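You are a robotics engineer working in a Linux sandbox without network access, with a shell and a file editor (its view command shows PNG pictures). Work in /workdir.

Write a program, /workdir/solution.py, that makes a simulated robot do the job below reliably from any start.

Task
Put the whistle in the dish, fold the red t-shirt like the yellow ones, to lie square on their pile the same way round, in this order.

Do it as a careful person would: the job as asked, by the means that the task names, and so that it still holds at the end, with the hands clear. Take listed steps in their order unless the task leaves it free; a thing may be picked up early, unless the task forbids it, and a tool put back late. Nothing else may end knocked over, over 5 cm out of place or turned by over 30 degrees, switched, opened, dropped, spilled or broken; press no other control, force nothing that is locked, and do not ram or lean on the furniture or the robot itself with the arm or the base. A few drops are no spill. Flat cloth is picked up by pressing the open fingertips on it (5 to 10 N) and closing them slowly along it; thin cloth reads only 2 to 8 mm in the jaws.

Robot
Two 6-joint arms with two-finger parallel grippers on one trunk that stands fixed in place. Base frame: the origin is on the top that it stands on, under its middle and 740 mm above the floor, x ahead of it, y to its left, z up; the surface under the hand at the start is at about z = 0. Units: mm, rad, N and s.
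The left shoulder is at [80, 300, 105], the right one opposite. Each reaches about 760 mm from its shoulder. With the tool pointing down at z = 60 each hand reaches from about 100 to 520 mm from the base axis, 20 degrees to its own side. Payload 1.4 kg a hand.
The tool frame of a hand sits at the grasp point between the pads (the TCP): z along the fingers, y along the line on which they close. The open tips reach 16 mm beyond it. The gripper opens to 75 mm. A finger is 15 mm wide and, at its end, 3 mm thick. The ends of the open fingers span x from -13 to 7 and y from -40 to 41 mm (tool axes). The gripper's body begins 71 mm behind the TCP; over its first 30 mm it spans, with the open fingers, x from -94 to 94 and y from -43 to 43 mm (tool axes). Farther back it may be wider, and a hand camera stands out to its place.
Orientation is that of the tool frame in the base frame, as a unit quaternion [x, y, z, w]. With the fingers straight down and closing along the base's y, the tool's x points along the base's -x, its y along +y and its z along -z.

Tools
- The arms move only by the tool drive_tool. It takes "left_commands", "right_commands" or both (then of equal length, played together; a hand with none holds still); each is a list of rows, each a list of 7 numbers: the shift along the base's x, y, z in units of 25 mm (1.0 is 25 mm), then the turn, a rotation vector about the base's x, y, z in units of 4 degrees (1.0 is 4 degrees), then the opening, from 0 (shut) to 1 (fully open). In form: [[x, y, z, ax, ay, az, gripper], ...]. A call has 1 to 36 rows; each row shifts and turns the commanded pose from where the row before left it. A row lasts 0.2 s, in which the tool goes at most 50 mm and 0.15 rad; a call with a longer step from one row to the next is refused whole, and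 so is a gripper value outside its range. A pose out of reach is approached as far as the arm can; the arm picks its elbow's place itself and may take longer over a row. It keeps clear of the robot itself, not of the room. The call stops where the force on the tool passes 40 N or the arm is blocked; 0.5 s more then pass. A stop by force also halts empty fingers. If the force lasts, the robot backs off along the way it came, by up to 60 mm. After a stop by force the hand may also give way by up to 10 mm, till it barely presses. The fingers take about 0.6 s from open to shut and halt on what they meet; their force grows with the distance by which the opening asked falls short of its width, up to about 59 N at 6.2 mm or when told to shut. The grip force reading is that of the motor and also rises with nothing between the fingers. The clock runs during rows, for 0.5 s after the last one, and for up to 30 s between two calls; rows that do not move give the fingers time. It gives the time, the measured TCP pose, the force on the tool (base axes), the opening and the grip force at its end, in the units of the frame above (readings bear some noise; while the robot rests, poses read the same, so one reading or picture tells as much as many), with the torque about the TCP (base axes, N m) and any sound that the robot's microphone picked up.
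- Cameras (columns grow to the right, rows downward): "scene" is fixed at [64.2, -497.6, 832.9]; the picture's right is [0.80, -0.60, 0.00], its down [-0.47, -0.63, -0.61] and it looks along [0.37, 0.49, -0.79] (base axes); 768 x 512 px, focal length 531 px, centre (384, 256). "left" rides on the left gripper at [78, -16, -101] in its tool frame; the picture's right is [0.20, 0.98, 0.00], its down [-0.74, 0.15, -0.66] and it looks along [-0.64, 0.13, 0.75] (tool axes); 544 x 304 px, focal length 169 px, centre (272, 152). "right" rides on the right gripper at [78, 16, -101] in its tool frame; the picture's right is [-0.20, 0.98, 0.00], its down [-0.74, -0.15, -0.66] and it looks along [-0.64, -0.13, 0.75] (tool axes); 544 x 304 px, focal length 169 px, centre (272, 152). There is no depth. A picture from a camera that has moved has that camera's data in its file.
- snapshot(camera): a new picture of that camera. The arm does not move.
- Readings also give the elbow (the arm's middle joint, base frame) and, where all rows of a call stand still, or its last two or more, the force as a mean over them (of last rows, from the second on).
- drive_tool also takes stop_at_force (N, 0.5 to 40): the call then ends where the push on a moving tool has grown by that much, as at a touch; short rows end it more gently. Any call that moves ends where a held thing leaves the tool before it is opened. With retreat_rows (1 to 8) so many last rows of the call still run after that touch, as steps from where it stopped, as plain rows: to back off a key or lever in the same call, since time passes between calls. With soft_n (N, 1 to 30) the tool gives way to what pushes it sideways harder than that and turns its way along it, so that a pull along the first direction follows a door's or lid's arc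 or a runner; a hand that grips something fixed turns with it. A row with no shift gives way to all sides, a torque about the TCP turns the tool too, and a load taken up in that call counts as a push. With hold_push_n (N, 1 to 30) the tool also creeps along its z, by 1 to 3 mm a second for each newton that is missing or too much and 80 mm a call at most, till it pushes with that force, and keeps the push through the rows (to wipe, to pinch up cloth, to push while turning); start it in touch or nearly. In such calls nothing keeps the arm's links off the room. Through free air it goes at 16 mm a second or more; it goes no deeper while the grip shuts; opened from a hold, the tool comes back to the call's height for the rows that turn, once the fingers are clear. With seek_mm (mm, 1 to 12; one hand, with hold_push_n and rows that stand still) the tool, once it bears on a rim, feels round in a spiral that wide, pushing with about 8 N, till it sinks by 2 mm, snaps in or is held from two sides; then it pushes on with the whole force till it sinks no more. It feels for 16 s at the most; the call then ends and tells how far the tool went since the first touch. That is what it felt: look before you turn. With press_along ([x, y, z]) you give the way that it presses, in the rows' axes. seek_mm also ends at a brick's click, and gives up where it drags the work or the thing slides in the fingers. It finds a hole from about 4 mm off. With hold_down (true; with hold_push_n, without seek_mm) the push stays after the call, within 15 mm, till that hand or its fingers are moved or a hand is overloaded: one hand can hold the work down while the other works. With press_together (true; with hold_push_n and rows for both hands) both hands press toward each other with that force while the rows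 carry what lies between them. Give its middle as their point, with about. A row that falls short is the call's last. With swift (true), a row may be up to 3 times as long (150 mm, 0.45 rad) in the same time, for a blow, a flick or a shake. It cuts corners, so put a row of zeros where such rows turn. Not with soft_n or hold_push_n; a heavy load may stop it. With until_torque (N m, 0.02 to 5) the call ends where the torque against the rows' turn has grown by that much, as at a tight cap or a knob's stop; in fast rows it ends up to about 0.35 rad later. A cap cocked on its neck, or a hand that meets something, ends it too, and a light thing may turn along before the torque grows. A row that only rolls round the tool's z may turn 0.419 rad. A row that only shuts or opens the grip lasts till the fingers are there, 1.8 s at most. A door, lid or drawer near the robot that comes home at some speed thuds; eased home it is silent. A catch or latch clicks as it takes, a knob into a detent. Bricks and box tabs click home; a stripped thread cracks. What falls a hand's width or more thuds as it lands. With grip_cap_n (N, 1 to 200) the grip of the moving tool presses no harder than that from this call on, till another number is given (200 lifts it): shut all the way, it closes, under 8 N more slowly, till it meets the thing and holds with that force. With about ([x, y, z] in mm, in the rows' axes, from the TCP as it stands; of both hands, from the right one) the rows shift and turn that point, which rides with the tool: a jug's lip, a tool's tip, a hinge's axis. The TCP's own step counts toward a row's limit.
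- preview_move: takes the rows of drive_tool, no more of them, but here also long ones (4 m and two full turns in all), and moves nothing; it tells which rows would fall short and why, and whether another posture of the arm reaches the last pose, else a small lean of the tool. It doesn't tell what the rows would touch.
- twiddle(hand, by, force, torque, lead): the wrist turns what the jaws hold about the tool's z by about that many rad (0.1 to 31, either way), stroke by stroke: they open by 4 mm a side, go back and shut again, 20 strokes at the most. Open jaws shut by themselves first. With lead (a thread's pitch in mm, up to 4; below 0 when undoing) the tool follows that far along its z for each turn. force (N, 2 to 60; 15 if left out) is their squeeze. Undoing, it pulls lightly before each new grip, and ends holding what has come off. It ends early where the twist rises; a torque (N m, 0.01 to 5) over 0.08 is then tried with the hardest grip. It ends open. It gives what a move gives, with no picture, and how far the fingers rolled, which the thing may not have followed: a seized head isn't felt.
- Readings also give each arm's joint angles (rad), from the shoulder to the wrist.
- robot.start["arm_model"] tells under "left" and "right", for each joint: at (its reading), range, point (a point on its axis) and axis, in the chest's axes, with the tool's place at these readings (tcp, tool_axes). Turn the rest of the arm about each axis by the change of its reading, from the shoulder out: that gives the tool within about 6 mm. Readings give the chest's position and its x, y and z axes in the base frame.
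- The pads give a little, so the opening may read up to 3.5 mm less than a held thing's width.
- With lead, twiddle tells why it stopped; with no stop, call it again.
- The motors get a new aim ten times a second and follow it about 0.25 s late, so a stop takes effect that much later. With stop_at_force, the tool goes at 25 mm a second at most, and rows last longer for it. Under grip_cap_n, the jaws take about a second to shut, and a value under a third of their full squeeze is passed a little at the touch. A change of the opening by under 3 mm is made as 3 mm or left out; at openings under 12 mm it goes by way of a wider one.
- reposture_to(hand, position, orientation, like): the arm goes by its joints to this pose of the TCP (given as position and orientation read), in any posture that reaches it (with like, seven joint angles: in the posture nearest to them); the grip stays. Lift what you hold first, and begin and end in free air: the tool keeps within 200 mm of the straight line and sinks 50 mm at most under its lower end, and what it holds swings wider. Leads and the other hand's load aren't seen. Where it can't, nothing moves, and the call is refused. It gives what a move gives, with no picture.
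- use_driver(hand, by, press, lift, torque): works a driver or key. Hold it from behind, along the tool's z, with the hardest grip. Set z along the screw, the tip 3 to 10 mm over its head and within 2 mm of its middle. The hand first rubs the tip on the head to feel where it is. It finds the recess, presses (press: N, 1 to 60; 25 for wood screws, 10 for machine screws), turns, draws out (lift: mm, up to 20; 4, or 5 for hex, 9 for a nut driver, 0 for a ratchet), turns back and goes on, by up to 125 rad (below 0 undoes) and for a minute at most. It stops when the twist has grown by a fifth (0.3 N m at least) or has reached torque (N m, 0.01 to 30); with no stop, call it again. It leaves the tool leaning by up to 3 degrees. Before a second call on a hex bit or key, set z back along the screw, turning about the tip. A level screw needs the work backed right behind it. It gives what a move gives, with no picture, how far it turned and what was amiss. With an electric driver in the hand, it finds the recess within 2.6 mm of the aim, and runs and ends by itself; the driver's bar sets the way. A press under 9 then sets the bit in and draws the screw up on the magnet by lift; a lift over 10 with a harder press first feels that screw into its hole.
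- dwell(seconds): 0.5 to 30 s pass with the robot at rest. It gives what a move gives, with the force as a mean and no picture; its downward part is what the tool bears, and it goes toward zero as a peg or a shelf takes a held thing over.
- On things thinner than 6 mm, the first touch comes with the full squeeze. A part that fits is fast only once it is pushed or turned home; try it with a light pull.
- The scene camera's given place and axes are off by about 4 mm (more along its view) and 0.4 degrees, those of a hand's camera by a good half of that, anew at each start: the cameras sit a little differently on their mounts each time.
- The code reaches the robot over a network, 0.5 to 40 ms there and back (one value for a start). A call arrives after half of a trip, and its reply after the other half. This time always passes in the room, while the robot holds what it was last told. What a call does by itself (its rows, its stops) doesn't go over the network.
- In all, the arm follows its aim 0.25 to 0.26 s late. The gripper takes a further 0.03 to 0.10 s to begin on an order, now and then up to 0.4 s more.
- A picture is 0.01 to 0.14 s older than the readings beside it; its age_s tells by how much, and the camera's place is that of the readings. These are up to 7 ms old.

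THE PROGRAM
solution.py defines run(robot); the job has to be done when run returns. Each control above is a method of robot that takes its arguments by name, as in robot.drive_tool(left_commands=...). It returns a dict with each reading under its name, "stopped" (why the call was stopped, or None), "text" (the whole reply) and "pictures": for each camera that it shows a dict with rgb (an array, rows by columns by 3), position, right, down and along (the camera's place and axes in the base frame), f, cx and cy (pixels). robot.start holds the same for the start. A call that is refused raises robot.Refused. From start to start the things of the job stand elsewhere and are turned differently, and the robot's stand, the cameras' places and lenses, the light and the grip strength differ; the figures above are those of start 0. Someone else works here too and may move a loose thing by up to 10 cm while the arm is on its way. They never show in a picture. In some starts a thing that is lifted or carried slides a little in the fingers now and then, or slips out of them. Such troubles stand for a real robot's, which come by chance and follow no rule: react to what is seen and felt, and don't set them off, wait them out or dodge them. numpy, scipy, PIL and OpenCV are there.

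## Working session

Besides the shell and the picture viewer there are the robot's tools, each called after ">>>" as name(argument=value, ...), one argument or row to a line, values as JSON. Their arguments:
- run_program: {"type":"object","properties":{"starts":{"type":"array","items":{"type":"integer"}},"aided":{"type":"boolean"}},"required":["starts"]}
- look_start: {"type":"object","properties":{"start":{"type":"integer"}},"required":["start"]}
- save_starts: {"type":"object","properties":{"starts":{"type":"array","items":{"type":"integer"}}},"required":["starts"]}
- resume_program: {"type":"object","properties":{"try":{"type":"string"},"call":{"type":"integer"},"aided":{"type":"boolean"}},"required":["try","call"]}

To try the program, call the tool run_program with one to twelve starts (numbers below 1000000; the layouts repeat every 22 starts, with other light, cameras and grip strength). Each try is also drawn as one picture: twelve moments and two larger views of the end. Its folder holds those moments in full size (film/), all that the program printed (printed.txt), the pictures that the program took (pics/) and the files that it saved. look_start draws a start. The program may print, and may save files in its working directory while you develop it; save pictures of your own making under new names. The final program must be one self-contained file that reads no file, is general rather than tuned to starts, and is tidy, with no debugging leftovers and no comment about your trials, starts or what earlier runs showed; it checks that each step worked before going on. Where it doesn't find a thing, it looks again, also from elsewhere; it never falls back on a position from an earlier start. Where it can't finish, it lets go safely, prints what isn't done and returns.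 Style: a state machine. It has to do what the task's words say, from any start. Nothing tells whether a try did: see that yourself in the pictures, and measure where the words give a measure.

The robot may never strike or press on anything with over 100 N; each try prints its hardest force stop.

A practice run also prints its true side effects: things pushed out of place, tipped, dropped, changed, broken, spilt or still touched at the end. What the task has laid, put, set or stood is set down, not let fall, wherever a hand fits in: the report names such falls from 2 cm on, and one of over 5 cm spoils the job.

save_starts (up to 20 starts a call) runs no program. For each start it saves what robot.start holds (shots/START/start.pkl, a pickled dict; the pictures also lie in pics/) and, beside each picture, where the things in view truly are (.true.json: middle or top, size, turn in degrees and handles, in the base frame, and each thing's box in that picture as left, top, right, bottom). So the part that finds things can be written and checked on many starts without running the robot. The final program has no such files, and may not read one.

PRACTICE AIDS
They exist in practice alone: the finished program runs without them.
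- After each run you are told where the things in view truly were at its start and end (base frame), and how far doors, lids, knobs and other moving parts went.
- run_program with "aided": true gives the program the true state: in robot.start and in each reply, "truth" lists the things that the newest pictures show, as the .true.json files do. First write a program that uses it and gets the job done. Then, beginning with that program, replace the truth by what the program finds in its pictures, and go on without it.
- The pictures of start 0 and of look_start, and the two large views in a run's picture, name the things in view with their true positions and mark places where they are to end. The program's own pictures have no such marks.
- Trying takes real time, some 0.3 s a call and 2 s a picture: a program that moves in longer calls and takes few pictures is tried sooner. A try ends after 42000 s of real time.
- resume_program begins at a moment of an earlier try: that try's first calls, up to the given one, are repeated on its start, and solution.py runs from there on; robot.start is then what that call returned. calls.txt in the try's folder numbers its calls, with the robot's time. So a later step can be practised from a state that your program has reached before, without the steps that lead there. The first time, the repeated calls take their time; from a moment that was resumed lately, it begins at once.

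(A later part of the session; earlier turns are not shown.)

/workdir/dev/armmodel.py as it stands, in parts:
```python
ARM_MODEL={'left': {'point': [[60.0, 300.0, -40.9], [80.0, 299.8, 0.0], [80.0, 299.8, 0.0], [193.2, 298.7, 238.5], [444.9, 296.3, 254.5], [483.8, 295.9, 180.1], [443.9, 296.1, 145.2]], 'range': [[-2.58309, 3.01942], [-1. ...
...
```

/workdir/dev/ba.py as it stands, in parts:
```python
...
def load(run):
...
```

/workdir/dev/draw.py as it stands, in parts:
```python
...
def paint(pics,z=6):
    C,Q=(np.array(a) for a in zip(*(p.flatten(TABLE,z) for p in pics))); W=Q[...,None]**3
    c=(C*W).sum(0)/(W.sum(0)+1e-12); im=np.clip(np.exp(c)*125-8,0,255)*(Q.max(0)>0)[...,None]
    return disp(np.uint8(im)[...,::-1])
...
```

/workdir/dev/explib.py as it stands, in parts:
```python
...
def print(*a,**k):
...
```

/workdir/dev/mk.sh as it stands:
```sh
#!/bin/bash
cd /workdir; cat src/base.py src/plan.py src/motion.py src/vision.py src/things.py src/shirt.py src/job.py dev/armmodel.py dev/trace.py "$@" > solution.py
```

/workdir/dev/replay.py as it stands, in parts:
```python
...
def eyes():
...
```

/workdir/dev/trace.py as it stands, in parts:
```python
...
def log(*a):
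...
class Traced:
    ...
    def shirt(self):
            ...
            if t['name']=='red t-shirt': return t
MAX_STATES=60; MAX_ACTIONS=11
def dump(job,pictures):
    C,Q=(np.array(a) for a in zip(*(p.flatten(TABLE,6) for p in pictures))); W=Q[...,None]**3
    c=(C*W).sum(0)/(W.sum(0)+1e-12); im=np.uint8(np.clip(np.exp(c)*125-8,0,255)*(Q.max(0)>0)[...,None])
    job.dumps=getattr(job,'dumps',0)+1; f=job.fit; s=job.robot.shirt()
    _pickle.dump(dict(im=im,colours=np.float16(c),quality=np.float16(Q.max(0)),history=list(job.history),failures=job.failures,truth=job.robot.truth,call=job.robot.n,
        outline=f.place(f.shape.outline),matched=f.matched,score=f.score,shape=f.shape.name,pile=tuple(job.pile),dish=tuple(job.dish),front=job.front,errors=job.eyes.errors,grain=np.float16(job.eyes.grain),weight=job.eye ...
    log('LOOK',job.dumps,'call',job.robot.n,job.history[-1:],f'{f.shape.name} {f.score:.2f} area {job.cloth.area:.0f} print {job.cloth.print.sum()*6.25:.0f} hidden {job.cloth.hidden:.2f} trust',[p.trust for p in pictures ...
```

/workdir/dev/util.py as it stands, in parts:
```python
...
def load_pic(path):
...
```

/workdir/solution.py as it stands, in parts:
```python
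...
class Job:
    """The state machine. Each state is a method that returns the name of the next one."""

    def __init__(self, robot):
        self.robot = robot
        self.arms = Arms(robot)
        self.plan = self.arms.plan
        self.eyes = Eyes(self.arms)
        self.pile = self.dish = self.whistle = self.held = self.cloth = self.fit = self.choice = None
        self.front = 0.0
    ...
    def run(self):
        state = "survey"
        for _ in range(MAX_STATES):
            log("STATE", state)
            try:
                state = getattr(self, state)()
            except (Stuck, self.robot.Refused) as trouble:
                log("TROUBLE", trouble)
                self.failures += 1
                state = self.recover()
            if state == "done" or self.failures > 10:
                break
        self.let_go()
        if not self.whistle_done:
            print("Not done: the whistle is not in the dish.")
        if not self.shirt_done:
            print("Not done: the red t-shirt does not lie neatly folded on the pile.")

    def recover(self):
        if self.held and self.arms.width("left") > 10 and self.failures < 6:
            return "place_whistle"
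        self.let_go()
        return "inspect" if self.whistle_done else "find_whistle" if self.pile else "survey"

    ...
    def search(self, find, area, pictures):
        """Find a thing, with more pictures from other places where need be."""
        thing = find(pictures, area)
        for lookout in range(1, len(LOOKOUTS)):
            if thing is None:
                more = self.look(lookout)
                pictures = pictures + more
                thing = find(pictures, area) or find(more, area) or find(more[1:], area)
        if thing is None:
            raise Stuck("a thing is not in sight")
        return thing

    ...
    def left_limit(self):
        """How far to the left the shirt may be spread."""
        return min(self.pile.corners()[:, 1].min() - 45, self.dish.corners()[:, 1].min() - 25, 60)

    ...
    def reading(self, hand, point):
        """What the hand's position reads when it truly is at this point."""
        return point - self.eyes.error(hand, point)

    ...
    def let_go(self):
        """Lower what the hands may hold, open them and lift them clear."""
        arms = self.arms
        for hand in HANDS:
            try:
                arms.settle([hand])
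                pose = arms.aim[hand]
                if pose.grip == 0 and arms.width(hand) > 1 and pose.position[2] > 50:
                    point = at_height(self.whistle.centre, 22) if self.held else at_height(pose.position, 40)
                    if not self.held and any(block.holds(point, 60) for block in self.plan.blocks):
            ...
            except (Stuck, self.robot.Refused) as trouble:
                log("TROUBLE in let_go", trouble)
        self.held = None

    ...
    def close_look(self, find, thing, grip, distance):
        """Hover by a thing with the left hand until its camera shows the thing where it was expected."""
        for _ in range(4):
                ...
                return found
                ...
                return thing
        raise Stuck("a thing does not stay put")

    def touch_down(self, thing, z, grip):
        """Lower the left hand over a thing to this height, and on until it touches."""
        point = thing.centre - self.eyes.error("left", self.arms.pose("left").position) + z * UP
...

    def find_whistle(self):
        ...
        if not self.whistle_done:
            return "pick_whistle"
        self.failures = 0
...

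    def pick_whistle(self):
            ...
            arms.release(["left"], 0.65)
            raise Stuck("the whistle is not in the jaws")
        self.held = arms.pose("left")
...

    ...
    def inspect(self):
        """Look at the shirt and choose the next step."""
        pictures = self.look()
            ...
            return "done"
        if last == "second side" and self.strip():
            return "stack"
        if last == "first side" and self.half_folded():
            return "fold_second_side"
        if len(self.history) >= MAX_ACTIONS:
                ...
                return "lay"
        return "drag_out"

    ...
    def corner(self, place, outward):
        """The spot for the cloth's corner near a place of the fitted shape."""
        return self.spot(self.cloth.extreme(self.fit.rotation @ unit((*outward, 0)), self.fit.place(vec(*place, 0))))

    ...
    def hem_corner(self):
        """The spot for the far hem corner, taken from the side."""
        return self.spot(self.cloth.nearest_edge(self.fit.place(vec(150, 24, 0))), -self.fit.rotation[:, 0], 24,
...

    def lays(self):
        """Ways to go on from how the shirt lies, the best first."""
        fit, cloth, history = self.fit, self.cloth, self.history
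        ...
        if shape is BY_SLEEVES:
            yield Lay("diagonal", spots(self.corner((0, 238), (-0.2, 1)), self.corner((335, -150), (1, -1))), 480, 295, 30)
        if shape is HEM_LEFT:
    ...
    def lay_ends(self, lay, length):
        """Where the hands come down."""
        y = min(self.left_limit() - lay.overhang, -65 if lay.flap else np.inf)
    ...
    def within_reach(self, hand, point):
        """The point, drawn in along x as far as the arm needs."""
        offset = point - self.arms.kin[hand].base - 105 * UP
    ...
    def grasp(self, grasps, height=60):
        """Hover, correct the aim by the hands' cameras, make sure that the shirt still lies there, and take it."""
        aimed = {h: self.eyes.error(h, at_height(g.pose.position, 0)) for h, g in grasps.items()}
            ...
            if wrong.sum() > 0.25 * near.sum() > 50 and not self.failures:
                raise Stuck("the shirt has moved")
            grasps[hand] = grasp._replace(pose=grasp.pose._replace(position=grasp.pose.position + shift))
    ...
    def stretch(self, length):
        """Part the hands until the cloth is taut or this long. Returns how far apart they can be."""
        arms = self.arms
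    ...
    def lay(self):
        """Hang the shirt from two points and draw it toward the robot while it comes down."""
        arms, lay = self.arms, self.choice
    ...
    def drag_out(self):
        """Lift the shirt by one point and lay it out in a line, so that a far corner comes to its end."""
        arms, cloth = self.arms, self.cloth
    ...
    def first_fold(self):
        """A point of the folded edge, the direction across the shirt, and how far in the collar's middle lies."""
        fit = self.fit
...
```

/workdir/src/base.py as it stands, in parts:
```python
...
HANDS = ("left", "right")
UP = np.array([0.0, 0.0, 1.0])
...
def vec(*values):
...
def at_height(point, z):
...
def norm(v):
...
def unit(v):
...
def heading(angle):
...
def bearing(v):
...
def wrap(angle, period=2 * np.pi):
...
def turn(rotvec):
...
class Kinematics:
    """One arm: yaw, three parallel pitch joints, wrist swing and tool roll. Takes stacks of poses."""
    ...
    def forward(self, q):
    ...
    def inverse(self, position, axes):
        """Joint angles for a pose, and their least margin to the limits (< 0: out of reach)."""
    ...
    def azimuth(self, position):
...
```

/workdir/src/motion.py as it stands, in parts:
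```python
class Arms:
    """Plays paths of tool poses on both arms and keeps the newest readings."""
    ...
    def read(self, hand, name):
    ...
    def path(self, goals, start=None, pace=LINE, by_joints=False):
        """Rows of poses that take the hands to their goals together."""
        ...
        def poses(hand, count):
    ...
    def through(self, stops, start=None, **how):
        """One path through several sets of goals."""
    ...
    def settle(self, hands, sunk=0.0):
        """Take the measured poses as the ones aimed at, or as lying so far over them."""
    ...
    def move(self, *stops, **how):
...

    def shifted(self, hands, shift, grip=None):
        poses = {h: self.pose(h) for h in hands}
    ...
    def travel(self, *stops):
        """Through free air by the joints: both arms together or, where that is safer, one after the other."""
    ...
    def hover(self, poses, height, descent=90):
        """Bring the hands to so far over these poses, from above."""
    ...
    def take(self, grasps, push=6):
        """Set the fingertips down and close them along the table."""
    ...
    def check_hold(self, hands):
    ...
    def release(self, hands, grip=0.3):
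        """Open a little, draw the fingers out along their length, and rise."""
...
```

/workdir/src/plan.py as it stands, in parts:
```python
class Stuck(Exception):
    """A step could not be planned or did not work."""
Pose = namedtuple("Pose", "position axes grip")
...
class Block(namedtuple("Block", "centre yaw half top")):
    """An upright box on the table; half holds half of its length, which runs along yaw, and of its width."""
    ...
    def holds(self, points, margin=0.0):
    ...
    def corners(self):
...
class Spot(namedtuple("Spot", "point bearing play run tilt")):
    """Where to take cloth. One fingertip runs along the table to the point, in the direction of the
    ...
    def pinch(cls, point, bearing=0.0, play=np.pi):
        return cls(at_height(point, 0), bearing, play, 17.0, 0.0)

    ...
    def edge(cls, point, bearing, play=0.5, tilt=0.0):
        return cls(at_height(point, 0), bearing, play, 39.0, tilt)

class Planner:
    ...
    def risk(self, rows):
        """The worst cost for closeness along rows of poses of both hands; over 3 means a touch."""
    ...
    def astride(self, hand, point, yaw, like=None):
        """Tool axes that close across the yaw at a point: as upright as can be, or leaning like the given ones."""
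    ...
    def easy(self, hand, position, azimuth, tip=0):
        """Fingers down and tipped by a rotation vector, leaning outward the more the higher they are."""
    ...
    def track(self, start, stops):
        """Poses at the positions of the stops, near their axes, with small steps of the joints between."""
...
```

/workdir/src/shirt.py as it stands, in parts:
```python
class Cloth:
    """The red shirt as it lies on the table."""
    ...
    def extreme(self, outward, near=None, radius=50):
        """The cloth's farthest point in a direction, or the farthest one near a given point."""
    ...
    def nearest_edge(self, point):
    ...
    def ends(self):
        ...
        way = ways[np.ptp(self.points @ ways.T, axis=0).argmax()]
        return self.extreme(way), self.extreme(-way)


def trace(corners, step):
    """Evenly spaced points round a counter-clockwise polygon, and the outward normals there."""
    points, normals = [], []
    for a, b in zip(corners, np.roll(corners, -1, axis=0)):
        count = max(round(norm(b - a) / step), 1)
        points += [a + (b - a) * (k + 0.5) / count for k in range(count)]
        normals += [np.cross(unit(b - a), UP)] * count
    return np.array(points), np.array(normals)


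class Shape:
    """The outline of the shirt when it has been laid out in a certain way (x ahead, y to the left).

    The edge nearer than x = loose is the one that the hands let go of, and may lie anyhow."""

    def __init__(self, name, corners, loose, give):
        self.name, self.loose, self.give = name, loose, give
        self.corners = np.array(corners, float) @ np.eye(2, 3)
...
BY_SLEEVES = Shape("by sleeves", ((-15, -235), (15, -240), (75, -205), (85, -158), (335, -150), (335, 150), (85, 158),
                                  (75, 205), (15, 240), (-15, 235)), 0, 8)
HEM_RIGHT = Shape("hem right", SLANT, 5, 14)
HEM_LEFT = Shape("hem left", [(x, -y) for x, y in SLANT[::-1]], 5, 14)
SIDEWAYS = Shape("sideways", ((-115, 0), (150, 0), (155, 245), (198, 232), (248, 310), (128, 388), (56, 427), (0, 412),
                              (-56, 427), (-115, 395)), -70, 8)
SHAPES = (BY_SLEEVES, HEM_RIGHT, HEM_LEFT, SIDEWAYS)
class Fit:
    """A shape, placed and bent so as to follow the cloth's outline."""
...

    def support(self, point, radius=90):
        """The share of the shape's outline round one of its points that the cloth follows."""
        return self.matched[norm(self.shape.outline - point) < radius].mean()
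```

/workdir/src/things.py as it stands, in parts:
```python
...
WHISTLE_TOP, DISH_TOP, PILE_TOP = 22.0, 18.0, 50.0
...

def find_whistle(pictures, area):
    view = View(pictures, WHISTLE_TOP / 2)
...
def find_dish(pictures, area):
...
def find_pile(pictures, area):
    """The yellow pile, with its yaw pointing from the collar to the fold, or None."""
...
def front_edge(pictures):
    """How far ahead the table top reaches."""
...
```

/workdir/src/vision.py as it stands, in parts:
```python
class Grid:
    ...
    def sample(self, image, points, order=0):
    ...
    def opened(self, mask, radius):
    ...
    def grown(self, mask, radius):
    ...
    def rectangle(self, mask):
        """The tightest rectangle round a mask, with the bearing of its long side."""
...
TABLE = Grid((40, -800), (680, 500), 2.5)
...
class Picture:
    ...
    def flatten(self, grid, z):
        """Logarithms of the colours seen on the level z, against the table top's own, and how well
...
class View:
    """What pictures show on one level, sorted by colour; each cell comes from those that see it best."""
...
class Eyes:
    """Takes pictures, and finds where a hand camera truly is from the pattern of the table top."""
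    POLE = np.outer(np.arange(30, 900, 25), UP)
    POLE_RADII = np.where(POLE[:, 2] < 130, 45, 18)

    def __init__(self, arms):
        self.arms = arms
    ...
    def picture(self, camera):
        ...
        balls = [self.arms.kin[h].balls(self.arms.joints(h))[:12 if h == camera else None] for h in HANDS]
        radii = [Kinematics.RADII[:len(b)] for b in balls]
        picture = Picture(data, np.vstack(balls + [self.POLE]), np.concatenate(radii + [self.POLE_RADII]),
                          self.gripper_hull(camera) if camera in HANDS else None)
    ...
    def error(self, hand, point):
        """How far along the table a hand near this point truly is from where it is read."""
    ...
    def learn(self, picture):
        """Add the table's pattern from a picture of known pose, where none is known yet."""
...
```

View /workdir/dev/m0.png

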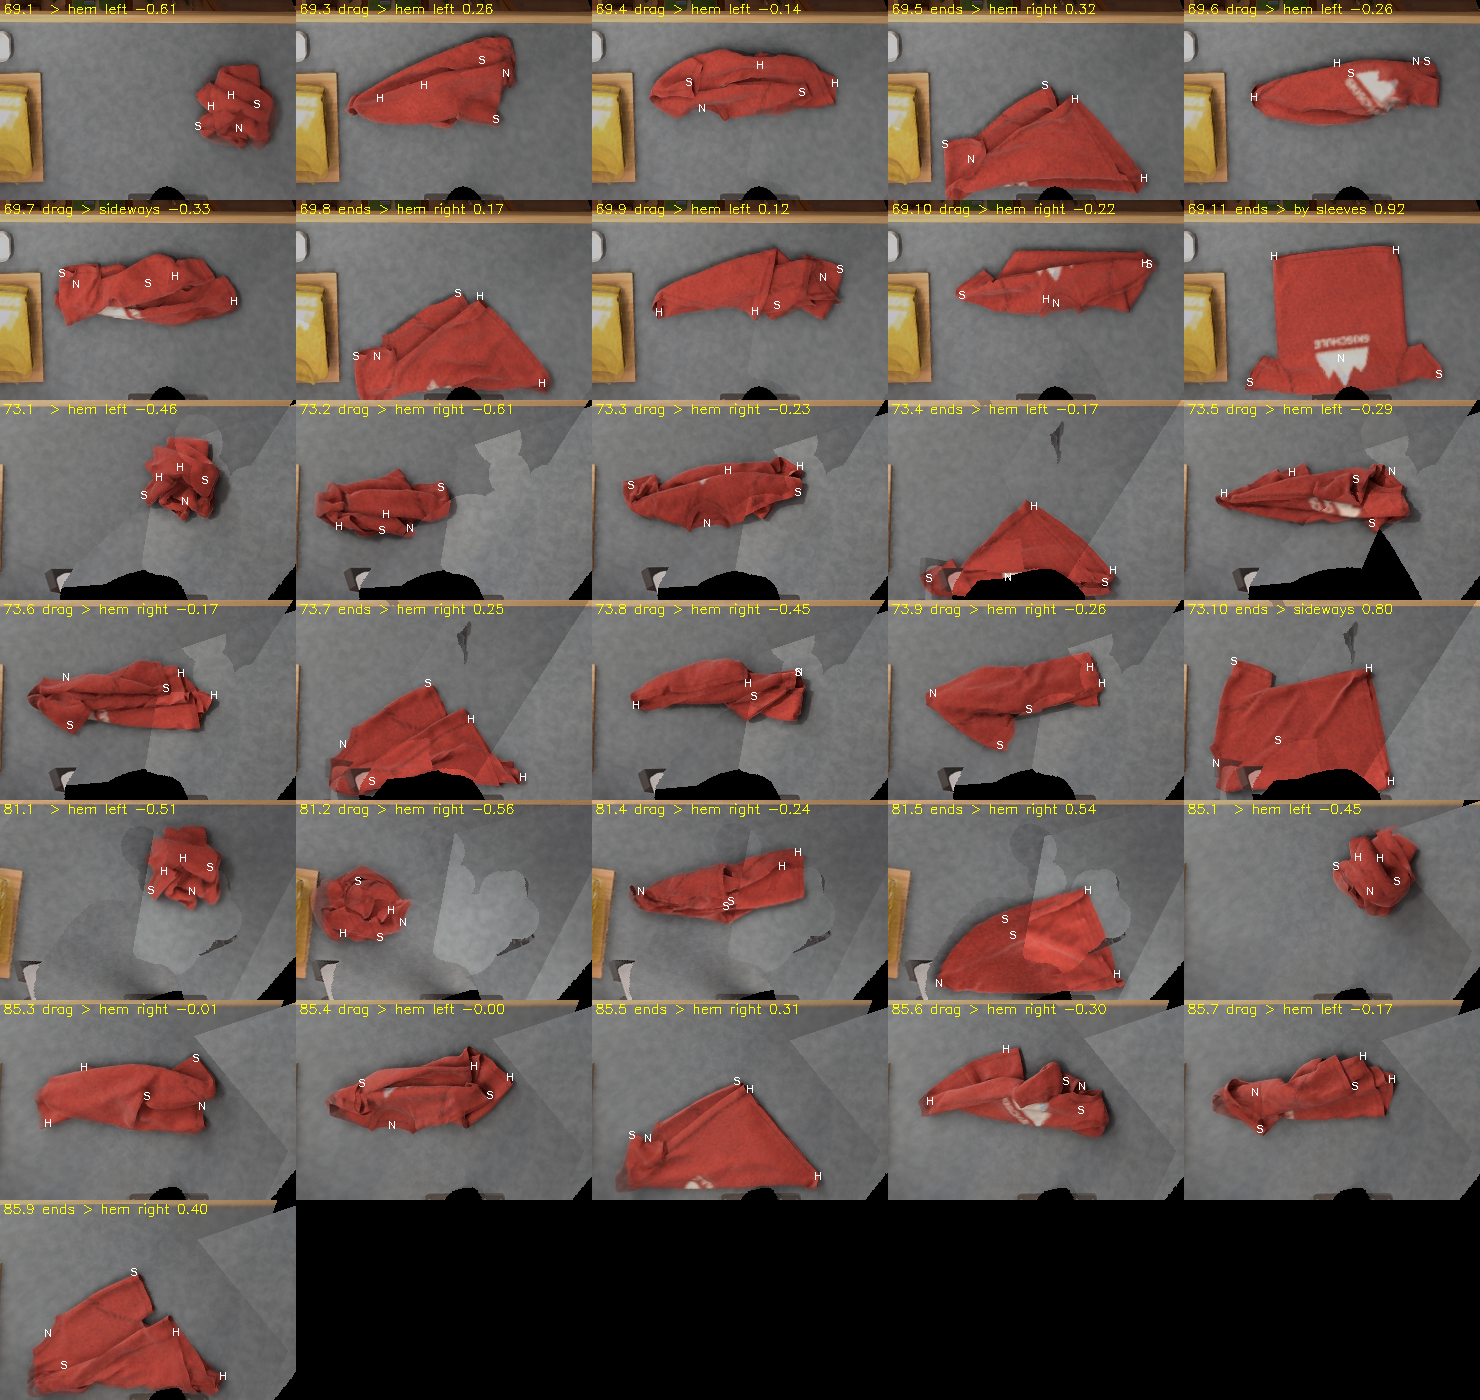

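```bash
cd /workdir && cp src/job.py dev/job_039.py && python3 - <<'E'
import re
s=open('src/shirt.py').read()
s=s.replace('''SIDEWAYS = Shape("sideways", ((-115, 0), (150, 0), (155, 245), (198, 232), (248, 310), (128, 388), (56, 427), (0, 412),
                              (-56, 427), (-115, 395)), -70, 8)''','''SIDEWAYS = Shape("sideways", ((-115, -395), (-56, -427), (0, -412), (56, -427), (128, -388), (248, -310), (198, -232),
                              (155, -245), (150, 0), (-115, 0)), -70, 8)''')
s=s[:s.index("\n    def support(self")]
s=s.replace('''        return self.extreme(way), self.extreme(-way)
''','''        return self.extreme(way), self.extreme(-way)

    def box(self, yaw):
        """The rectangle that the cloth's straight edges follow, with its yaw nearest to the given one."""
        yaw += wrap(TABLE.rectangle(TABLE.opened(self.mask, 25)).yaw - yaw, np.pi / 2)
        local = self.points @ turn(yaw * UP)
        sides = np.zeros((2, 3))
        for k in (0, 1):
            lanes = [local[np.abs(local[:, 1 - k] - at) < 4, k] for at in np.percentile(local[:, 1 - k], range(10, 91, 8))]
            sides[:, k] = np.median([(lane.min() - 0.5, lane.max() + 0.5) for lane in lanes if len(lane)], axis=0)
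        return Block(turn(yaw * UP) @ sides.mean(axis=0), yaw, (sides[1] - sides[0])[:2] / 2, 0.0)

    def excess(self, box):
        """How far the cloth sticks out of a rectangle, along it and across it."""
        return np.abs(box.local(self.points)[:, :2]).max(axis=0) - box.half

    def cover(self, box):
        """The share of a rectangle that the cloth covers."""
        return self.mask[box.holds(TABLE.points)].mean()
''')
open('src/shirt.py','w').write(s)

s=open('src/motion.py').read()
s=s.replace('''    def shifted(self''','''    def arrive(self, goals):
        """Make up for what the soft joints have left the hands short of their goals."""
        for _ in range(2):
            misses = {h: goal.position - self.pose(h).position for h, goal in goals.items()}
            if max(map(norm, misses.values())) > 4:
                self.move({h: self.aim[h]._replace(position=self.aim[h].position + np.clip(0.9 * miss, -14, 14))
                           for h, miss in misses.items()}, pace=(8, 0.14))

    def shifted(self''')
open('src/motion.py','w').write(s)

s=open('src/vision.py').read()
s=s.replace('''        radii = [Kinematics.RADII[:len(b)] for b in balls]
''','''        radii = [self.ARM_RADII[:len(b)] for b in balls]
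''').replace('''    POLE_RADII = np.where(POLE[:, 2] < 130, 45, 18)
''','''    POLE_RADII = np.where(POLE[:, 2] < 130, 45, 18)
    ARM_RADII = np.maximum(Kinematics.RADII, 38)
''')
open('src/vision.py','w').write(s)

s=open('src/plan.py').read()
s=s.replace("return cls(at_height(point, 0), bearing, play, 17.0, 0.0)","return cls(point, bearing, play, 17.0, 0.0)").replace("return cls(at_height(point, 0), bearing, play, 39.0, tilt)","return cls(point, bearing, play, 39.0, tilt)")
open('src/plan.py','w').write(s)
E
cat > src/job.py <<'E'


X, Y = vec(1, 0, 0), vec(0, 1, 0)
FOLD_U = 92.0

# Joint angles from which the hand cameras overlook the table: the first pair suits the shirt, the second the pile and the dish.
LOOKOUTS = ({"left": vec(0.19, 0.05, 0.91, 1.38, 0.93, -1.7), "right": vec(-1.25, -0.16, 1.25, 1.38, -0.39, 1.66)},
            {"left": vec(0.45, 0.08, 1.05, 1.32, 0.63, -1.65), "right": vec(-0.13, -0.16, 1.49, 1.32, -0.68, 1.43)},
            {"left": vec(-0.3, -0.2, 1.1, 1.38, 0.5, -1.5), "right": vec(-1.6, -0.3, 1.3, 1.38, -0.2, 1.6)},
            {"left": vec(-0.04, -0.18, 1.1, 1.33, -0.15, 1.65), "right": vec(-0.26, -0.23, 1.18, 1.31, 0.09, 1.72)})

# A way to hang the shirt from two spots and lay it out again. length: between the hands, at most;
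# drop: how far it hangs down; flap: what the left hand turns over at the end.
Lay = namedtuple("Lay", "name spots length drop flap", defaults=(0,))


def pair(left, right):
    return {"left": left, "right": right}


class Job:
    """The state machine. Each state is a method that returns the name of the next one."""

    def __init__(self, robot):
        self.robot = robot
        self.arms = Arms(robot)
        self.plan = self.arms.plan
        self.eyes = Eyes(self.arms)
        self.pile = self.dish = self.whistle = self.held = self.cloth = self.fit = self.choice = None
        self.front = 0.0
        self.history = []
        self.failures = 0
        self.whistle_done = self.shirt_done = False

    def run(self):
        state = "survey"
        for _ in range(MAX_STATES):
            log("STATE", state)
            try:
                state = getattr(self, state)()
            except (Stuck, self.robot.Refused) as trouble:
                log("TROUBLE", trouble)
                self.failures += 1
                state = self.recover()
            if state == "done" or self.failures > 10:
                break
        self.let_go()
        if not self.whistle_done:
            print("Not done: the whistle is not in the dish.")
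        if not self.shirt_done:
            print("Not done: the red t-shirt does not lie neatly folded on the pile.")

    def recover(self):
        if self.held and self.arms.width("left") > 10 and self.failures < 6:
            return "place_whistle"
        self.let_go()
        return "inspect" if self.whistle_done else "find_whistle" if self.pile else "survey"

    # ---- Looking

    def look(self, lookout=0):
        self.arms.travel({h: Pose(*self.arms.kin[h].forward(q), 0.0 if h == "left" and self.held else 0.3)
                          for h, q in LOOKOUTS[lookout].items()})
        pictures = []
        for camera in ("scene",) + HANDS:
            pictures.append(self.eyes.picture(camera))
            self.eyes.learn(pictures[-1])
        return pictures

    def table(self):
        return TABLE.points[..., 0] < self.front - 12

    def free_table(self):
        return self.table() & ~self.pile.holds(TABLE.points, 40)

    def search(self, find, area, pictures):
        """Find a thing, with more pictures from other places where need be."""
        thing = find(pictures, area) or find(pictures[1:], area)
        for lookout in (3, 2, 0):
            if thing is None:
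                more = self.look(lookout)
                pictures = pictures + more
                thing = find(pictures, area) or find(more, area) or find(more[1:], area)
        if thing is None:
            raise Stuck("a thing is not in sight")
        return thing

    def keep_off(self):
        self.plan.blocks = [self.pile._replace(half=self.pile.half + 12, top=PILE_TOP + 5), self.dish]

    def left_limit(self):
        """How far to the left the shirt may be spread."""
        return min(self.pile.corners()[:, 1].min() - 45, self.dish.corners()[:, 1].min() - 25, 60)

    def survey(self):
        self.eyes.learn(self.eyes.picture("scene"))
        pictures = self.look(0) + self.look(1)
        self.front = front_edge(pictures)
        self.pile = self.search(find_pile, self.table(), pictures)
        log("pile", self.pile, "front", self.front)
        return "find_whistle"

    # ---- Moving

    def reading(self, hand, point):
        """What the hand's position reads when it truly is at this point."""
        return point - self.eyes.error(hand, point)

    def stop(self, points, azimuths, tips=None):
        return {h: Pose(self.reading(h, p), self.plan.easy(h, p, azimuths[h], (tips or {}).get(h, 0)), 0.0)
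                for h, p in points.items()}

    def rehearse(self, poses):
        """Hover over poses that the hands are to reach later, to see how far off their readings are there."""
        self.arms.hover({h: p._replace(grip=0.3) for h, p in poses.items()}, 45)
        for hand in poses:
            picture = self.eyes.picture(hand)
            log("  rehearse", hand, picture.trust, self.eyes.error(hand, self.arms.pose(hand).position))

    def let_go(self):
        """Lower what the hands may hold, open them and lift them clear."""
        arms = self.arms
        for hand in HANDS:
            try:
                arms.settle([hand])
                pose = arms.aim[hand]
                if pose.grip == 0 and arms.width(hand) > 1 and pose.position[2] > 50:
                    point = at_height(self.whistle.centre, 22) if self.held else at_height(pose.position, 40)
                    if not self.held and any(block.holds(point, 60) for block in self.plan.blocks):
                        point = vec(330, self.left_limit() - (60 if hand == "left" else 220), 40)
                    low = self.stop({hand: point}, {hand: arms.kin[hand].azimuth(point)})[hand]
                    middle = low._replace(position=at_height(low.position, max(pose.position[2] * 0.7, 140)))
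                    arms.move(*self.plan.track({hand: pose}, [{hand: middle}, {hand: low}]), by_joints=True)
                if arms.aim[hand].position[2] < 150 or arms.grip[hand] == 0:
                    arms.release([hand], 0.45)
            except (Stuck, self.robot.Refused) as trouble:
                log("TROUBLE in let_go", trouble)
        self.held = None

    # ---- The whistle

    def close_look(self, find, thing, grip, distance):
        """Hover by a thing with the left hand until its camera shows the thing where it was expected."""
        for _ in range(4):
            point = self.reading("left", thing.centre) + 24 * UP
            axes = self.plan.astride("left", point, thing.yaw, self.held and self.held.axes)
            self.arms.hover({"left": Pose(point - axes @ vec(18, 0, distance), axes, grip)}, 0, 50)
            area = self.free_table() & (norm(TABLE.points - thing.centre) < 190)
            pictures = [self.eyes.picture("left")]
            found = find(pictures, area) or find(pictures + [self.eyes.picture("scene")], area)
            log("close", thing, found)
            if found and norm(found.centre - thing.centre) < 25 and abs(wrap(found.yaw - thing.yaw, np.pi)) < 0.35:
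                return found
            before, thing = thing, found or self.search(find, self.free_table(), self.look(1))
            if not found and norm(thing.centre - before.centre) < 12:
                return thing
        raise Stuck("a thing does not stay put")

    def touch_down(self, thing, z, grip):
        """Lower the left hand over a thing to this height, and on until it touches."""
        arms = self.arms
        point = thing.centre - self.eyes.error("left", arms.pose("left").position) + z * UP
        pose = Pose(point, self.plan.astride("left", point, thing.yaw, self.held and self.held.axes), grip)
        arms.hover({"left": pose}, 42, 50)
        arms.move({"left": pose._replace(position=point + 24 * UP)}, pace=(10, 0.14))
        arms.arrive({"left": arms.aim["left"]})
        arms.move({"left": arms.aim["left"]._replace(position=arms.aim["left"].position - 19 * UP)}, pace=(10, 0.14))
        arms.play([{"left": arms.aim["left"]}] * 7, hold_push_n=3, press_along=[0, 0, -1])
        arms.settle(["left"], 6.0)

    def find_whistle(self):
        pictures = self.look(1)
        self.dish = self.search(find_dish, self.free_table(), pictures)
        self.whistle = self.search(find_whistle, self.free_table(), pictures)
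        self.keep_off()
        log("whistle", self.whistle, "dish", self.dish)
        self.whistle_done = self.dish.holds(self.whistle.centre, -14)
        if not self.whistle_done:
            return "pick_whistle"
        self.failures = 0
        return "done" if self.shirt_done else "inspect"

    def pick_whistle(self):
        arms = self.arms
        self.whistle = self.close_look(find_whistle, self.whistle, 0.65, 95)
        self.touch_down(self.whistle, 16, 0.65)
        arms.move(arms.shifted(["left"], 3 * UP))
        arms.play([{"left": arms.aim["left"]._replace(grip=0.0)}], grip_cap_n=20)
        if not 10 < arms.width("left") < 30:
            arms.release(["left"], 0.65)
            raise Stuck("the whistle is not in the jaws")
        self.held = arms.pose("left")
        arms.move(arms.shifted(["left"], 35 * UP), pace=(20, 0.14))
        return "place_whistle"

    def place_whistle(self):
        self.dish = self.close_look(find_dish, self.dish, 0.0, 150)
        self.arms.check_hold(["left"])
        self.touch_down(self.dish, self.held.position[2] + 4, 0.0)
        self.held = None
        self.arms.release(["left"], 0.42)
        return "find_whistle"

    # ---- Spreading the shirt

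    def inspect(self):
        """Look at the shirt and choose the next step."""
        last = self.history[-1] if self.history and self.failures < 3 else None
        pictures = self.look(0)
        self.cloth = Cloth(View(pictures, 6))
        for lookout in (1, 2):
            if self.cloth.hidden > (0.02 if last in ("first side", "second side", "half") else 0.08):
                pictures += self.look(lookout)
                self.cloth = Cloth(View(pictures, 6))
        self.pile = find_pile(pictures, self.table()) or self.pile
        self.dish = find_dish(pictures, self.free_table()) or self.dish
        self.keep_off()
        self.fit = max((Fit(self.cloth, shape) for shape in SHAPES), key=lambda fit: fit.score)
        dump(self, pictures)
        if last == "half" and self.squared(222, 18):
            return "stack"
        if last == "second side" and self.squared(425, 30):
            return "fold_in_half"
        if last == "first side" and self.half_folded():
            return "fold_second_side"
        if len(self.history) >= MAX_ACTIONS:
            return "done"
        for self.choice in self.lays(last):
            if self.can_lay(self.choice):
                return "lay"
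        return "drag_out"

    def did(self, name):
        self.history.append(name)
        self.failures = 0
        return "inspect"

    def spot(self, edge, inward=None, depth=27, **how):
        inward = self.cloth.inward(edge) if inward is None else inward
        return Spot.edge(edge + (depth + 4 * (self.failures % 3)) * inward, bearing(inward), **how)

    def corner(self, place, outward):
        """The spot for the cloth's corner near a place of the fitted shape."""
        return self.spot(self.cloth.extreme(self.fit.rotation @ unit((*outward, 0)), self.fit.place(vec(*place, 0))))

    def edge(self, place):
        return self.spot(self.cloth.nearest_edge(self.fit.place(vec(*place, 0))))

    def hem_corner(self):
        """The spot for the far hem corner, taken from the side."""
        return self.spot(self.cloth.nearest_edge(self.fit.place(vec(150, -24, 0))), -self.fit.rotation[:, 0], 24,
                         play=0.3, tilt=0.15)

    def lays(self, last):
        """Ways to go on from how the shirt lies, the best first."""
        fit, cloth = self.fit, self.cloth
        shape = fit.shape if fit.score > (0.25 if last == "sleeves" else 0.42) and last else None
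        twice = self.history[-2:] == [last] * 2
        if shape is SIDEWAYS and cloth.face_up and fit.score > 0.74:
            hem, shoulder = self.hem_corner(), Spot.pinch(fit.place(vec(FOLD_U, -378, 0)), bearing(fit.rotation[:, 0]), 0.3)
            yield Lay("first side", pair(hem, shoulder), (hem.point - shoulder.point) @ fit.rotation[:, 1] + 6, 340, 58)
        if shape is SIDEWAYS and not cloth.face_up and not twice:
            for place in ((82, -412), (110, -397)):
                yield Lay("side", pair(self.corner((150, 0), (1, 1)), self.edge(place)), 385, 350)
        if shape is SIDEWAYS:
            yield Lay("diagonal", pair(self.corner((-125, 0), (-1, 1)), self.corner((248, -310), (1, -0.2))), 480, 295)
        if shape is HEM_LEFT:
            for place in ((268, -295), (255, -325), (240, -355)):
                yield Lay("side", pair(self.corner((0, 0), (-0.3, 1)), self.edge(place)), 390, 345)
        if shape is BY_SLEEVES:
            yield Lay("diagonal", pair(self.corner((335, 150), (1, 1)), self.corner((0, -238), (-0.2, -1))), 480, 295)
        if last == "ends" or (shape is HEM_RIGHT and last != "sleeves"):
            tips = cloth.extreme(unit((-0.4, 1, 0))), cloth.extreme(unit((1, -0.3 if shape is HEM_RIGHT else 0.25, 0)))
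            if norm(tips[0] - tips[1]) > 300:
                yield Lay("sleeves", pair(*map(self.spot, tips)), 480, 355)
        if last == "drag":
            tips = cloth.ends()
            if norm(tips[0] - tips[1]) > (410 if twice else 450):
                yield Lay("ends", pair(*map(self.spot, tips)), 480, 330)

    def lay_ends(self, lay, length):
        """Where the hands come down."""
        y = min(self.left_limit() - 30, -25 if lay.flap else np.inf)
        x = 60 + np.sqrt(max(120 ** 2 - (y - length + 300) ** 2, (88 if lay.flap else 68) ** 2))
        return pair(vec(x, y, 30 + lay.flap), vec(x, y - length, 30))

    def within_reach(self, hand, point):
        """The point, drawn in along x as far as the arm needs."""
        offset = point - self.arms.kin[hand].base - 105 * UP
        return point - X * max(offset[0] - np.sqrt(max(695 ** 2 - offset[1] ** 2 - offset[2] ** 2, 100 ** 2)), 0)

    def plan_grasps(self, spots, later):
        return self.plan.grasps({h: s._replace(point=self.reading(h, s.point)) for h, s in spots.items()}, later)

    def plan_lift(self, lay):
        span = lay.spots["left"].point - lay.spots["right"].point
        swing = wrap(np.pi / 2 - bearing(span))
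        ends = self.lay_ends(lay, lay.length)
        slack = max(lay.length - norm(span), 0) / 2
        tops = {h: vec(410, ends[h][1] + sign * slack, ends[h][2] + lay.drop + 45) for h, sign in pair(-1, 1).items()}
        grasps, cost = self.plan_grasps(lay.spots, {h: (tops[h], swing) for h in HANDS})
        stops = self.plan.track({h: g.pose for h, g in grasps.items()}, [
            self.stop({h: at_height(lay.spots[h].point * (1 - s) + tops[h] * s, 30 + (tops[h][2] - 30) * rise) for h in HANDS},
                      {h: grasps[h].azimuth + swing * s for h in HANDS})
            for s, rise in ((0.02, 0.1), (0.15, 0.35), (0.35, 0.6), (0.55, 0.8), (0.8, 0.95), (1, 1))])
        return grasps, stops, {h: grasps[h].azimuth + swing for h in HANDS}, cost + self.plan.risk(stops)

    def can_lay(self, lay):
        if any(spot.point[0] > self.front - 20 or self.pile.holds(spot.point, 50) for spot in lay.spots.values()):
            return False
        try:
            cost = self.plan_lift(lay)[-1]
        except Stuck:
            cost = np.inf
        log("option", lay.name, [s.point.round()[:2] for s in lay.spots.values()], round(cost, 2))
        return cost < 3.5

    def grasp(self, grasps, height=60):
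        """Hover, correct the aim by the hands' cameras, make sure that the shirt still lies there, and take it."""
        aimed = {h: self.eyes.error(h, at_height(g.pose.position, 0)) for h, g in grasps.items()}
        self.arms.hover({h: g.pose for h, g in grasps.items()}, height)
        for hand, grasp in grasps.items():
            view = View([self.eyes.picture(hand)], 6)
            near = view.seen & (norm(TABLE.points - grasp.pose.position) < 130) & (np.abs(self.cloth.depth) > 22)
            wrong = near & (view.red != self.cloth.mask) & ~TABLE.grown(self.cloth.print, 15)
            shift = aimed[hand] - self.eyes.error(hand, self.arms.pose(hand).position)
            log("  aim", hand, shift.round(), "wrong", round(wrong.sum() / max(near.sum(), 1), 2), near.sum())
            if wrong.sum() > 0.25 * near.sum() > 50 and not self.failures:
                raise Stuck("the shirt has moved")
            grasps[hand] = grasp._replace(pose=grasp.pose._replace(position=grasp.pose.position + shift))
        self.arms.take(grasps)

    def lift(self, stops, pace):
        self.arms.play(self.arms.path(stops[0], by_joints=True), slack=80)
        self.arms.settle(stops[0])
        self.arms.move(*stops[1:], pace=pace, by_joints=True)
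        self.arms.check_hold(stops[0])

    def span(self):
        left, right = (self.arms.pose(h).position for h in HANDS)
        return norm(left + self.eyes.error("left", left) - right - self.eyes.error("right", right))

    def stretch(self, length):
        """Part the hands until the cloth is taut or this long. Returns how far apart they can be."""
        arms = self.arms
        while (before := self.span()) < length - 8:
            step = min((length - before) / 2, 13)
            arms.move({h: arms.aim[h]._replace(position=arms.aim[h].position + sign * step * Y)
                       for h, sign in pair(1, -1).items()})
            pull = (arms.read("right", "force") - arms.read("left", "force"))[1] / 2
            if pull > 8 or self.span() - before < 2 or (pull > 2.4 and self.span() - before < 1.5 * step):
                return self.span() - 8
        return min(self.span(), length)

    def lay(self):
        """Hang the shirt from two points and draw it toward the robot while it comes down."""
        arms, lay = self.arms, self.choice
        grasps, stops, azimuths, _ = self.plan_lift(lay)
        self.grasp(grasps)
        self.lift(stops, (70, 0.25))
        length = lay.length if lay.flap else self.stretch(lay.length)
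        ends = self.lay_ends(lay, length)
        x = min(self.within_reach(h, p + vec(lay.drop + 70, 0, lay.drop + 30))[0] for h, p in ends.items())
        rise = vec(min(x, self.front + 30) - ends["left"][0], 0, lay.drop + 30)
        log("lay", length, ends, rise)
        stops = [self.stop({h: p + rise * s for h, p in ends.items()}, azimuths) for s in (1, 0.75, 0.5, 0.25, 0)]
        if lay.flap:
            stops += [self.stop({**ends, "left": ends["left"] + vec((lay.flap + 15) * np.sin(a), 0, lay.flap * (np.cos(a) - 1))},
                                azimuths, {"left": 0.4 * a * Y}) for a in (0.8, 1.57)]
        stops = self.plan.track(arms.aim, stops)
        rows = arms.path(stops[0], pace=(48, 0.2), by_joints=True)
        rows += rows[-1:] * 4
        arms.play(rows + arms.through(stops[1:], rows[-1], pace=(55, 0.22), by_joints=True))
        arms.check_hold(HANDS)
        arms.release(HANDS)
        return self.did(lay.name)

    def drag_spots(self):
        """Where one hand may take the shirt, the best first: a loose end, else anywhere inside its outline."""
        cloth = self.cloth
        beside = self.table() & ~self.pile.holds(TABLE.points, 55) & ~self.dish.holds(TABLE.points, 35)
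        if self.failures < 2:
            if not self.history:
                tip = cloth.extreme(Y)
            else:
                tip = cloth.ends()[1] if self.history[-1] == "drag" else cloth.extreme(X)
            if TABLE.sample(beside, tip[None]):
                yield self.spot(tip, play=1.0)
        for area, z in ((beside, 0), (self.pile.holds(TABLE.points, -30), PILE_TOP)):
            depth = np.minimum(cloth.depth, self.front - 35 - TABLE.points[..., 0]) * area
            inner = TABLE.points[depth > np.clip(depth.max() - 5, 15, 28)]
            for k in range(4 if len(inner) else 0):
                way = heading(2.0 * (len(self.history) + self.failures + k))
                yield Spot.pinch(at_height(inner[(inner @ way).argmax()], z))

    def plan_drag(self):
        end = vec(330, self.left_limit() - 45, 40)
        top = end + vec(0, -520, 520)
        for spot in self.drag_spots():
            up = [at_height(spot.point * (1 - s) + top * s, z + spot.point[2] * (1 - s))
                  for s, z in ((0, 80), (0.1, 220), (0.4, 400), (1, top[2]))]
            try:
                grasps, cost = self.plan_grasps({"right": spot}, {"right": (top, 0)})
                if cost < 3.5:
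                    return grasps, self.plan.track({"right": grasps["right"].pose}, [
                        self.stop({"right": p}, {"right": grasps["right"].azimuth})
                        for p in up + [top + (end - top) * s for s in (0.25, 0.5, 0.75, 1)]])
            except Stuck:
                continue
        raise Stuck("the shirt is out of reach")

    def drag_out(self):
        """Lift the shirt by one point and lay it out in a line, so that a far corner comes to its end."""
        grasps, stops = self.plan_drag()
        self.grasp(grasps, 100)
        self.lift(stops[:4], (90, 0.28))
        self.arms.move(*stops[4:], pace=(65, 0.25), by_joints=True)
        self.arms.check_hold(["right"])
        self.arms.release(["right"], 0.45)
        return self.did("drag")

    # ---- Folding

    def first_fold(self):
        """A point of the folded edge, the direction across the shirt, and how far in the collar's middle lies."""
        fit = self.fit
        near = [self.cloth.extreme(-fit.rotation[:, 0], fit.place(vec(-FOLD_U, y, 0)), 60) for y in (-340, -50)]
        across = np.cross(unit(near[1] - near[0]), UP)
        return near[0], across, (fit.place(vec(0, -412, 0)) - near[0]) @ across

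    def half_folded(self):
        if self.fit.shape is not SIDEWAYS or self.cloth.face_up:
            return False
        edge, across, collar = self.first_fold()
        hem = (self.fit.place(vec(150, 0, 0)) - edge) @ across
        log("first fold: collar", collar, "hem", hem, self.cloth.area)
        return self.fit.score > 0.68 and abs(collar - FOLD_U) < 22 and abs(hem - 150 - FOLD_U) < 35

    def squared(self, length, tolerance):
        """Whether the shirt is a tidy rectangle of this length and of the pile's width."""
        box = self.cloth.box(np.pi / 2)
        log("squared", box, self.cloth.excess(box), self.cloth.cover(box))
        return (abs(2 * box.half[0] - length) < tolerance and abs(box.half[1] - FOLD_U) < 11
                and self.cloth.excess(box).max() < 24 and self.cloth.cover(box) > 0.9)

    def turn_over(self, spots, goals, drag=0 * X):
        """Carry two spots of an edge in an arc to their goals, like the page of a book; drag the shirt first."""
        inward = unit(sum(spots[h].point + drag - goals[h] for h in HANDS))

        def arc(grasps):
            places = [(0.6, share * drag) for share in np.linspace(0, 1, int(norm(drag) / 50) + 2)]
            places += [(a, drag) for a in np.linspace(0.6, np.pi, 7)[1:]]
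            spans = {h: goals[h] - s.point - drag for h, s in spots.items()}
            return self.plan.track({h: g.pose for h, g in grasps.items()}, [
                self.stop({h: s.point + shift + spans[h] * (1 - np.cos(a)) / 2 + (28 + 0.45 * norm(spans[h]) * np.sin(a)) * UP
                           for h, s in spots.items()}, {h: g.azimuth for h, g in grasps.items()},
                          dict.fromkeys(HANDS, np.cross(inward, UP) * np.interp(a, (0.6, 2.6), (0, 0.7))))
                for a, shift in places])

        later = {h: (p, 0) for h, p in goals.items()}
        self.rehearse(arc(self.plan_grasps(spots, later)[0])[-1])
        grasps, cost = self.plan_grasps(spots, later)
        self.grasp(grasps)
        stops = arc(grasps)
        log("turn", [s.point.round() for s in spots.values()], goals, drag, cost, self.plan.risk(stops))
        self.lift(stops, (35, 0.2))
        self.arms.arrive(stops[-1])
        peek(self)
        self.arms.release(HANDS)

    def fold_second_side(self):
        edge, across, collar = self.first_fold()
        width = np.clip(2 * collar, 174, 186)
        spots = pair(self.hem_corner(), Spot.pinch(self.fit.place(vec(205, -300, 0)), bearing(across), 0.4))
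        goals = {h: s.point - 2 * across * ((s.point - edge) @ across - width) for h, s in spots.items()}
        goals["left"] -= 10 * across
        self.turn_over(spots, goals)
        return self.did("second side")

    def end_spots(self, box, sign, depth):
        """Spots at the two corners of one end of the folded shirt: the far one for the left hand."""
        outward, across = sign * heading(box.yaw), heading(box.yaw - np.pi / 2)
        reach, side = self.cloth.points @ outward, self.cloth.points @ across
        row, spots = side[np.abs(reach - reach.max() + 55) < 20], {}
        for hand, way in pair(1, -1).items():
            lane = way * ((way * row).max() - 26)
            end = reach[np.abs(side - lane) < 8].max()
            spots[hand] = Spot.edge(lane * across + (end - depth) * outward, bearing(-outward - 0.3 * way * across), 0.4, 0.5)
        return spots

    def fold_in_half(self):
        """Draw the strip to the left by its hem, into the reach of both hands, and lay the hem on the shoulders."""
        box = self.cloth.box(np.pi / 2)
        along = heading(box.yaw)
        drag = along * max(min(self.left_limit() + 10, 40) - box.centre[1], 0)
        self.turn_over(self.end_spots(box, 1, 30), {h: s.point + drag for h, s in self.end_spots(box, -1, 28).items()}, drag)
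        return self.did("half")

    def stack(self):
        """Lift the folded shirt by its shoulders, set its fold on the pile's far edge and lay it toward the robot."""
        arms, box, depth = self.arms, self.cloth.box(np.pi / 2), 33
        spots = self.end_spots(box, -1, depth)
        span = spots["left"].point - spots["right"].point
        start = spots["right"].point + span / 2
        along = heading(box.yaw)
        hang = (box.centre - start) @ along + box.half[0]
        pile = self.pile = self.search(find_pile, self.table(), self.look(1))
        out, swing = heading(pile.yaw), wrap(pile.yaw + np.pi - box.yaw)
        final = vec(*(box.local(spots["left"].point) - box.local(start))[:2] * (1, -1), 0) @ turn(-pile.yaw * UP)
        foot = pile.centre + (box.half[0] + 10) * out + (pile.top + 22) * UP
        end = pile.centre + (box.half[0] - hang - 4) * out + (pile.top + 32) * UP

        def route(grasps):
            def both(centre, share=1.0, tip=0.0):
                half = turn(swing * share * UP) @ (span / 2) * (1 - share) + turn(swing * (share - 1) * UP) @ final * share
                return self.stop(pair(centre + half, centre - half), {h: g.azimuth + swing * share for h, g in grasps.items()},
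                                 dict.fromkeys(HANDS, np.cross(out, UP) * tip))

            top, over, upright = start + 0.6 * hang * along + (hang + 105) * UP, foot + (hang + 35) * UP, foot + hang * UP
            return self.plan.track({h: g.pose for h, g in grasps.items()}, [
                *(both(start + (top - start) * vec(s * s, s * s, s), 0) for s in (0.2, 0.45, 0.7, 1)),
                *(both(top + (over - top) * s, min(1.25 * s, 1)) for s in (0.2, 0.4, 0.6, 0.8, 1)),
                *(both(upright + (end - upright) * s + 18 * np.sin(np.pi * s) * (UP - out), 1, 0.6 * s)
                  for s in np.linspace(0, 1, 6))])

        later = pair((end + final, swing), (end - final, swing))
        self.rehearse(route(self.plan_grasps(spots, later)[0])[-1])
        grasps, cost = self.plan_grasps(spots, later)
        self.grasp(grasps)
        stops = route(grasps)
        log("stack", [s.point.round() for s in spots.values()], hang, pile, end, cost, self.plan.risk(stops))
        self.lift(stops[:9], (35, 0.2))
        peek(self)
        arms.move(*stops[9:], pace=(28, 0.2), by_joints=True)
        arms.check_hold(HANDS)
        arms.arrive(stops[-1])
        peek(self)
        arms.release(HANDS)
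        self.did("stack")
        return "check_pile"

    def check_pile(self):
        pictures = self.look(1) + self.look(3)
        cloth = self.cloth = Cloth(View(pictures, PILE_TOP + 6))
        box = cloth.box(self.pile.yaw)
        misses = np.abs(self.pile.local(box.corners())[:, :2]) - FOLDED_HALF
        log("ON PILE", box, self.pile, misses, cloth.excess(box), cloth.cover(box), cloth.face_up)
        dump(self, pictures, PILE_TOP + 6)
        self.shirt_done = (cloth.face_up and np.abs(misses).max() < 22 and cloth.excess(box).max() < 16
                           and cloth.cover(box) > 0.92)
        return "find_whistle" if self.shirt_done or STOP_ON_PILE else "inspect"


def run(robot):
    Job(Traced(robot)).run()
E
sed -i 's/^WHISTLE_TOP, DISH_TOP, PILE_TOP = .*/&\nFOLDED_HALF = vec(114, 94)/' src/things.py
python3 - <<'E'
s=open('/workdir/src/job.py').read()
s=s.replace('''        return "find_whistle" if self.shirt_done or STOP_ON_PILE else "inspect"''','''        if STOP_ON_PILE and not self.shirt_done: return "done"  # DEV
        return "find_whistle" if self.shirt_done else "inspect"''')
open('/workdir/src/job.py','w').write(s)
s=open('/workdir/dev/trace.py').read()
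s=s.replace('MAX_STATES=60; MAX_ACTIONS=11','''MAX_STATES=70; MAX_ACTIONS=11; STOP_ON_PILE=True
def peek(job):
    log('PEEK',job.robot.shots+1)
    for c in ('scene',)+HANDS: job.robot.snapshot(camera=c)''').replace('def dump(job,pictures):','def dump(job,pictures,z=6):').replace('p.flatten(TABLE,6)','p.flatten(TABLE,z)')
open('/workdir/dev/trace.py','w').write(s)
E
cat > dev/mock.py <<'E'
"""Kinematics-only stand-in for the robot with a flat picture world, to catch errors before a slow run."""
import pickle, json, sys, numpy as np, importlib.util, os, cv2, glob, time
from scipy.spatial.transform import Rotation
sys.path[:0]=['/workdir/src','/workdir/dev']
from base import Kinematics, vec
from armmodel import ARM_MODEL
from util import load_pic
KIN={h:Kinematics(h,ARM_MODEL[h]) for h in ('left','right')}
CAM={'left':(vec(78,-16,-100.3),vec(.203,.979,0),vec(-.643,.133,.754)),'right':(vec(77.7,14.8,-100.5),vec(-.203,.979,0),vec(-.643,-.133,.754))}
def H(c,z): 
    K=np.array([[c['f'],0,c['cx']-.5],[0,c['f'],c['cy']-.5],[0,0,1]]); R=np.array([c['right'],c['down'],c['along']])
    return K@R@np.array([[1,0,0],[0,1,0],[0,0,z]]-np.outer(c['position'],[0,0,1]))
rng=np.random.default_rng(0); g=cv2.GaussianBlur(rng.normal(0,1,(700,400)),(0,0),2.5); TEX=np.uint8(np.dstack([125+g/g.std()*5]*3)); FRONT=float(os.environ.get('FRONT',570))
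TEX[:,int((FRONT+100)/2):]=(170,120,80); TM=np.array([[2,0,-100],[0,2,-850],[0,0,1.]])
RED,WHITE,YEL=(170,55,45),(215,205,195),(190,150,40)
def rect(x,y,a,b,yaw=0): 
    c,s=np.cos(yaw),np.sin(yaw); return np.array([(a,b),(-a,b),(-a,-b),(a,-b)])/2@np.array([[c,s],[-s,c]])+(x,y)
def render(c,things,size):
    im=cv2.warpPerspective(TEX,H(c,0)@TM,size,borderValue=(150,100,70))
    for poly,z,col in things:
        uv=H(c,z)@np.c_[poly,np.ones(len(poly))].T
        if uv[2].min()>5: cv2.fillPoly(im,[np.int32((uv[:2]/uv[2]).T*16)],col,cv2.LINE_AA,4)
        else:
            m=np.zeros((700,400),np.uint8); cv2.fillPoly(m,[np.int32((poly-(-100,-850))/2)],255); m=cv2.warpPerspective(m,H(c,z)@TM,size); im[m>127]=col
    return im
PX,PY=eval(os.environ.get('PILE','285,209'))
class Refused(Exception): pass
class Mock:
    Refused=Refused
    def __init__(s,m):
        s.start=pickle.load(open(f'/workdir/shots/4/start.pkl','rb')); s.start['truth']=None
        s.r={k:v for k,v in s.start.items()}; s.pre={}; s.k=0; s.held=False; s.cam=load_pic('/workdir/shots/0/pics/000_scene.png')
        y=min(PY-88-45,60)-30; yf=min(y,-25)
        S=lambda sh,x,y:(sh.corners[:,:2]+(x,y),5,RED); pr=lambda x,y,z=5:(rect(x,y,70,70),z,WHITE)
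        heap=[(rect(390,-380,170,170,.5),5,RED)]
        s.seq=[heap,heap,[(rect(330,y-160,120,330,.1),5,RED)],[(np.array([(330,y),(270,y-200),(330,y-470),(390,y-200)]),5,RED)],[S(m.HEM_RIGHT,130,y-470)],[S(m.BY_SLEEVES,130,y-225),pr(220,y-225)],
               [S(m.HEM_LEFT,130,y+15)],[S(m.SIDEWAYS,245,y+20)],[S(m.SIDEWAYS,245,y+20),pr(245,y-250)],[(np.maximum(m.SIDEWAYS.corners[:,:2],(-92,-999))+(245,yf+24),5,RED)],
               [(rect(245,yf+24-215,185,430),5,RED)],[(rect(245,min(y+40,40)-110,185,222),5,RED)],[(rect(PX,PY,222,185),58,RED),pr(PX+40,PY,58)]]
    def drive_tool(s,left_commands=None,right_commands=None,swift=False,**kw):
        r=dict(s.r)
        if left_commands and right_commands: assert len(left_commands)==len(right_commands)
        for h,rows in (('left',left_commands),('right',right_commands)):
            if not rows: continue
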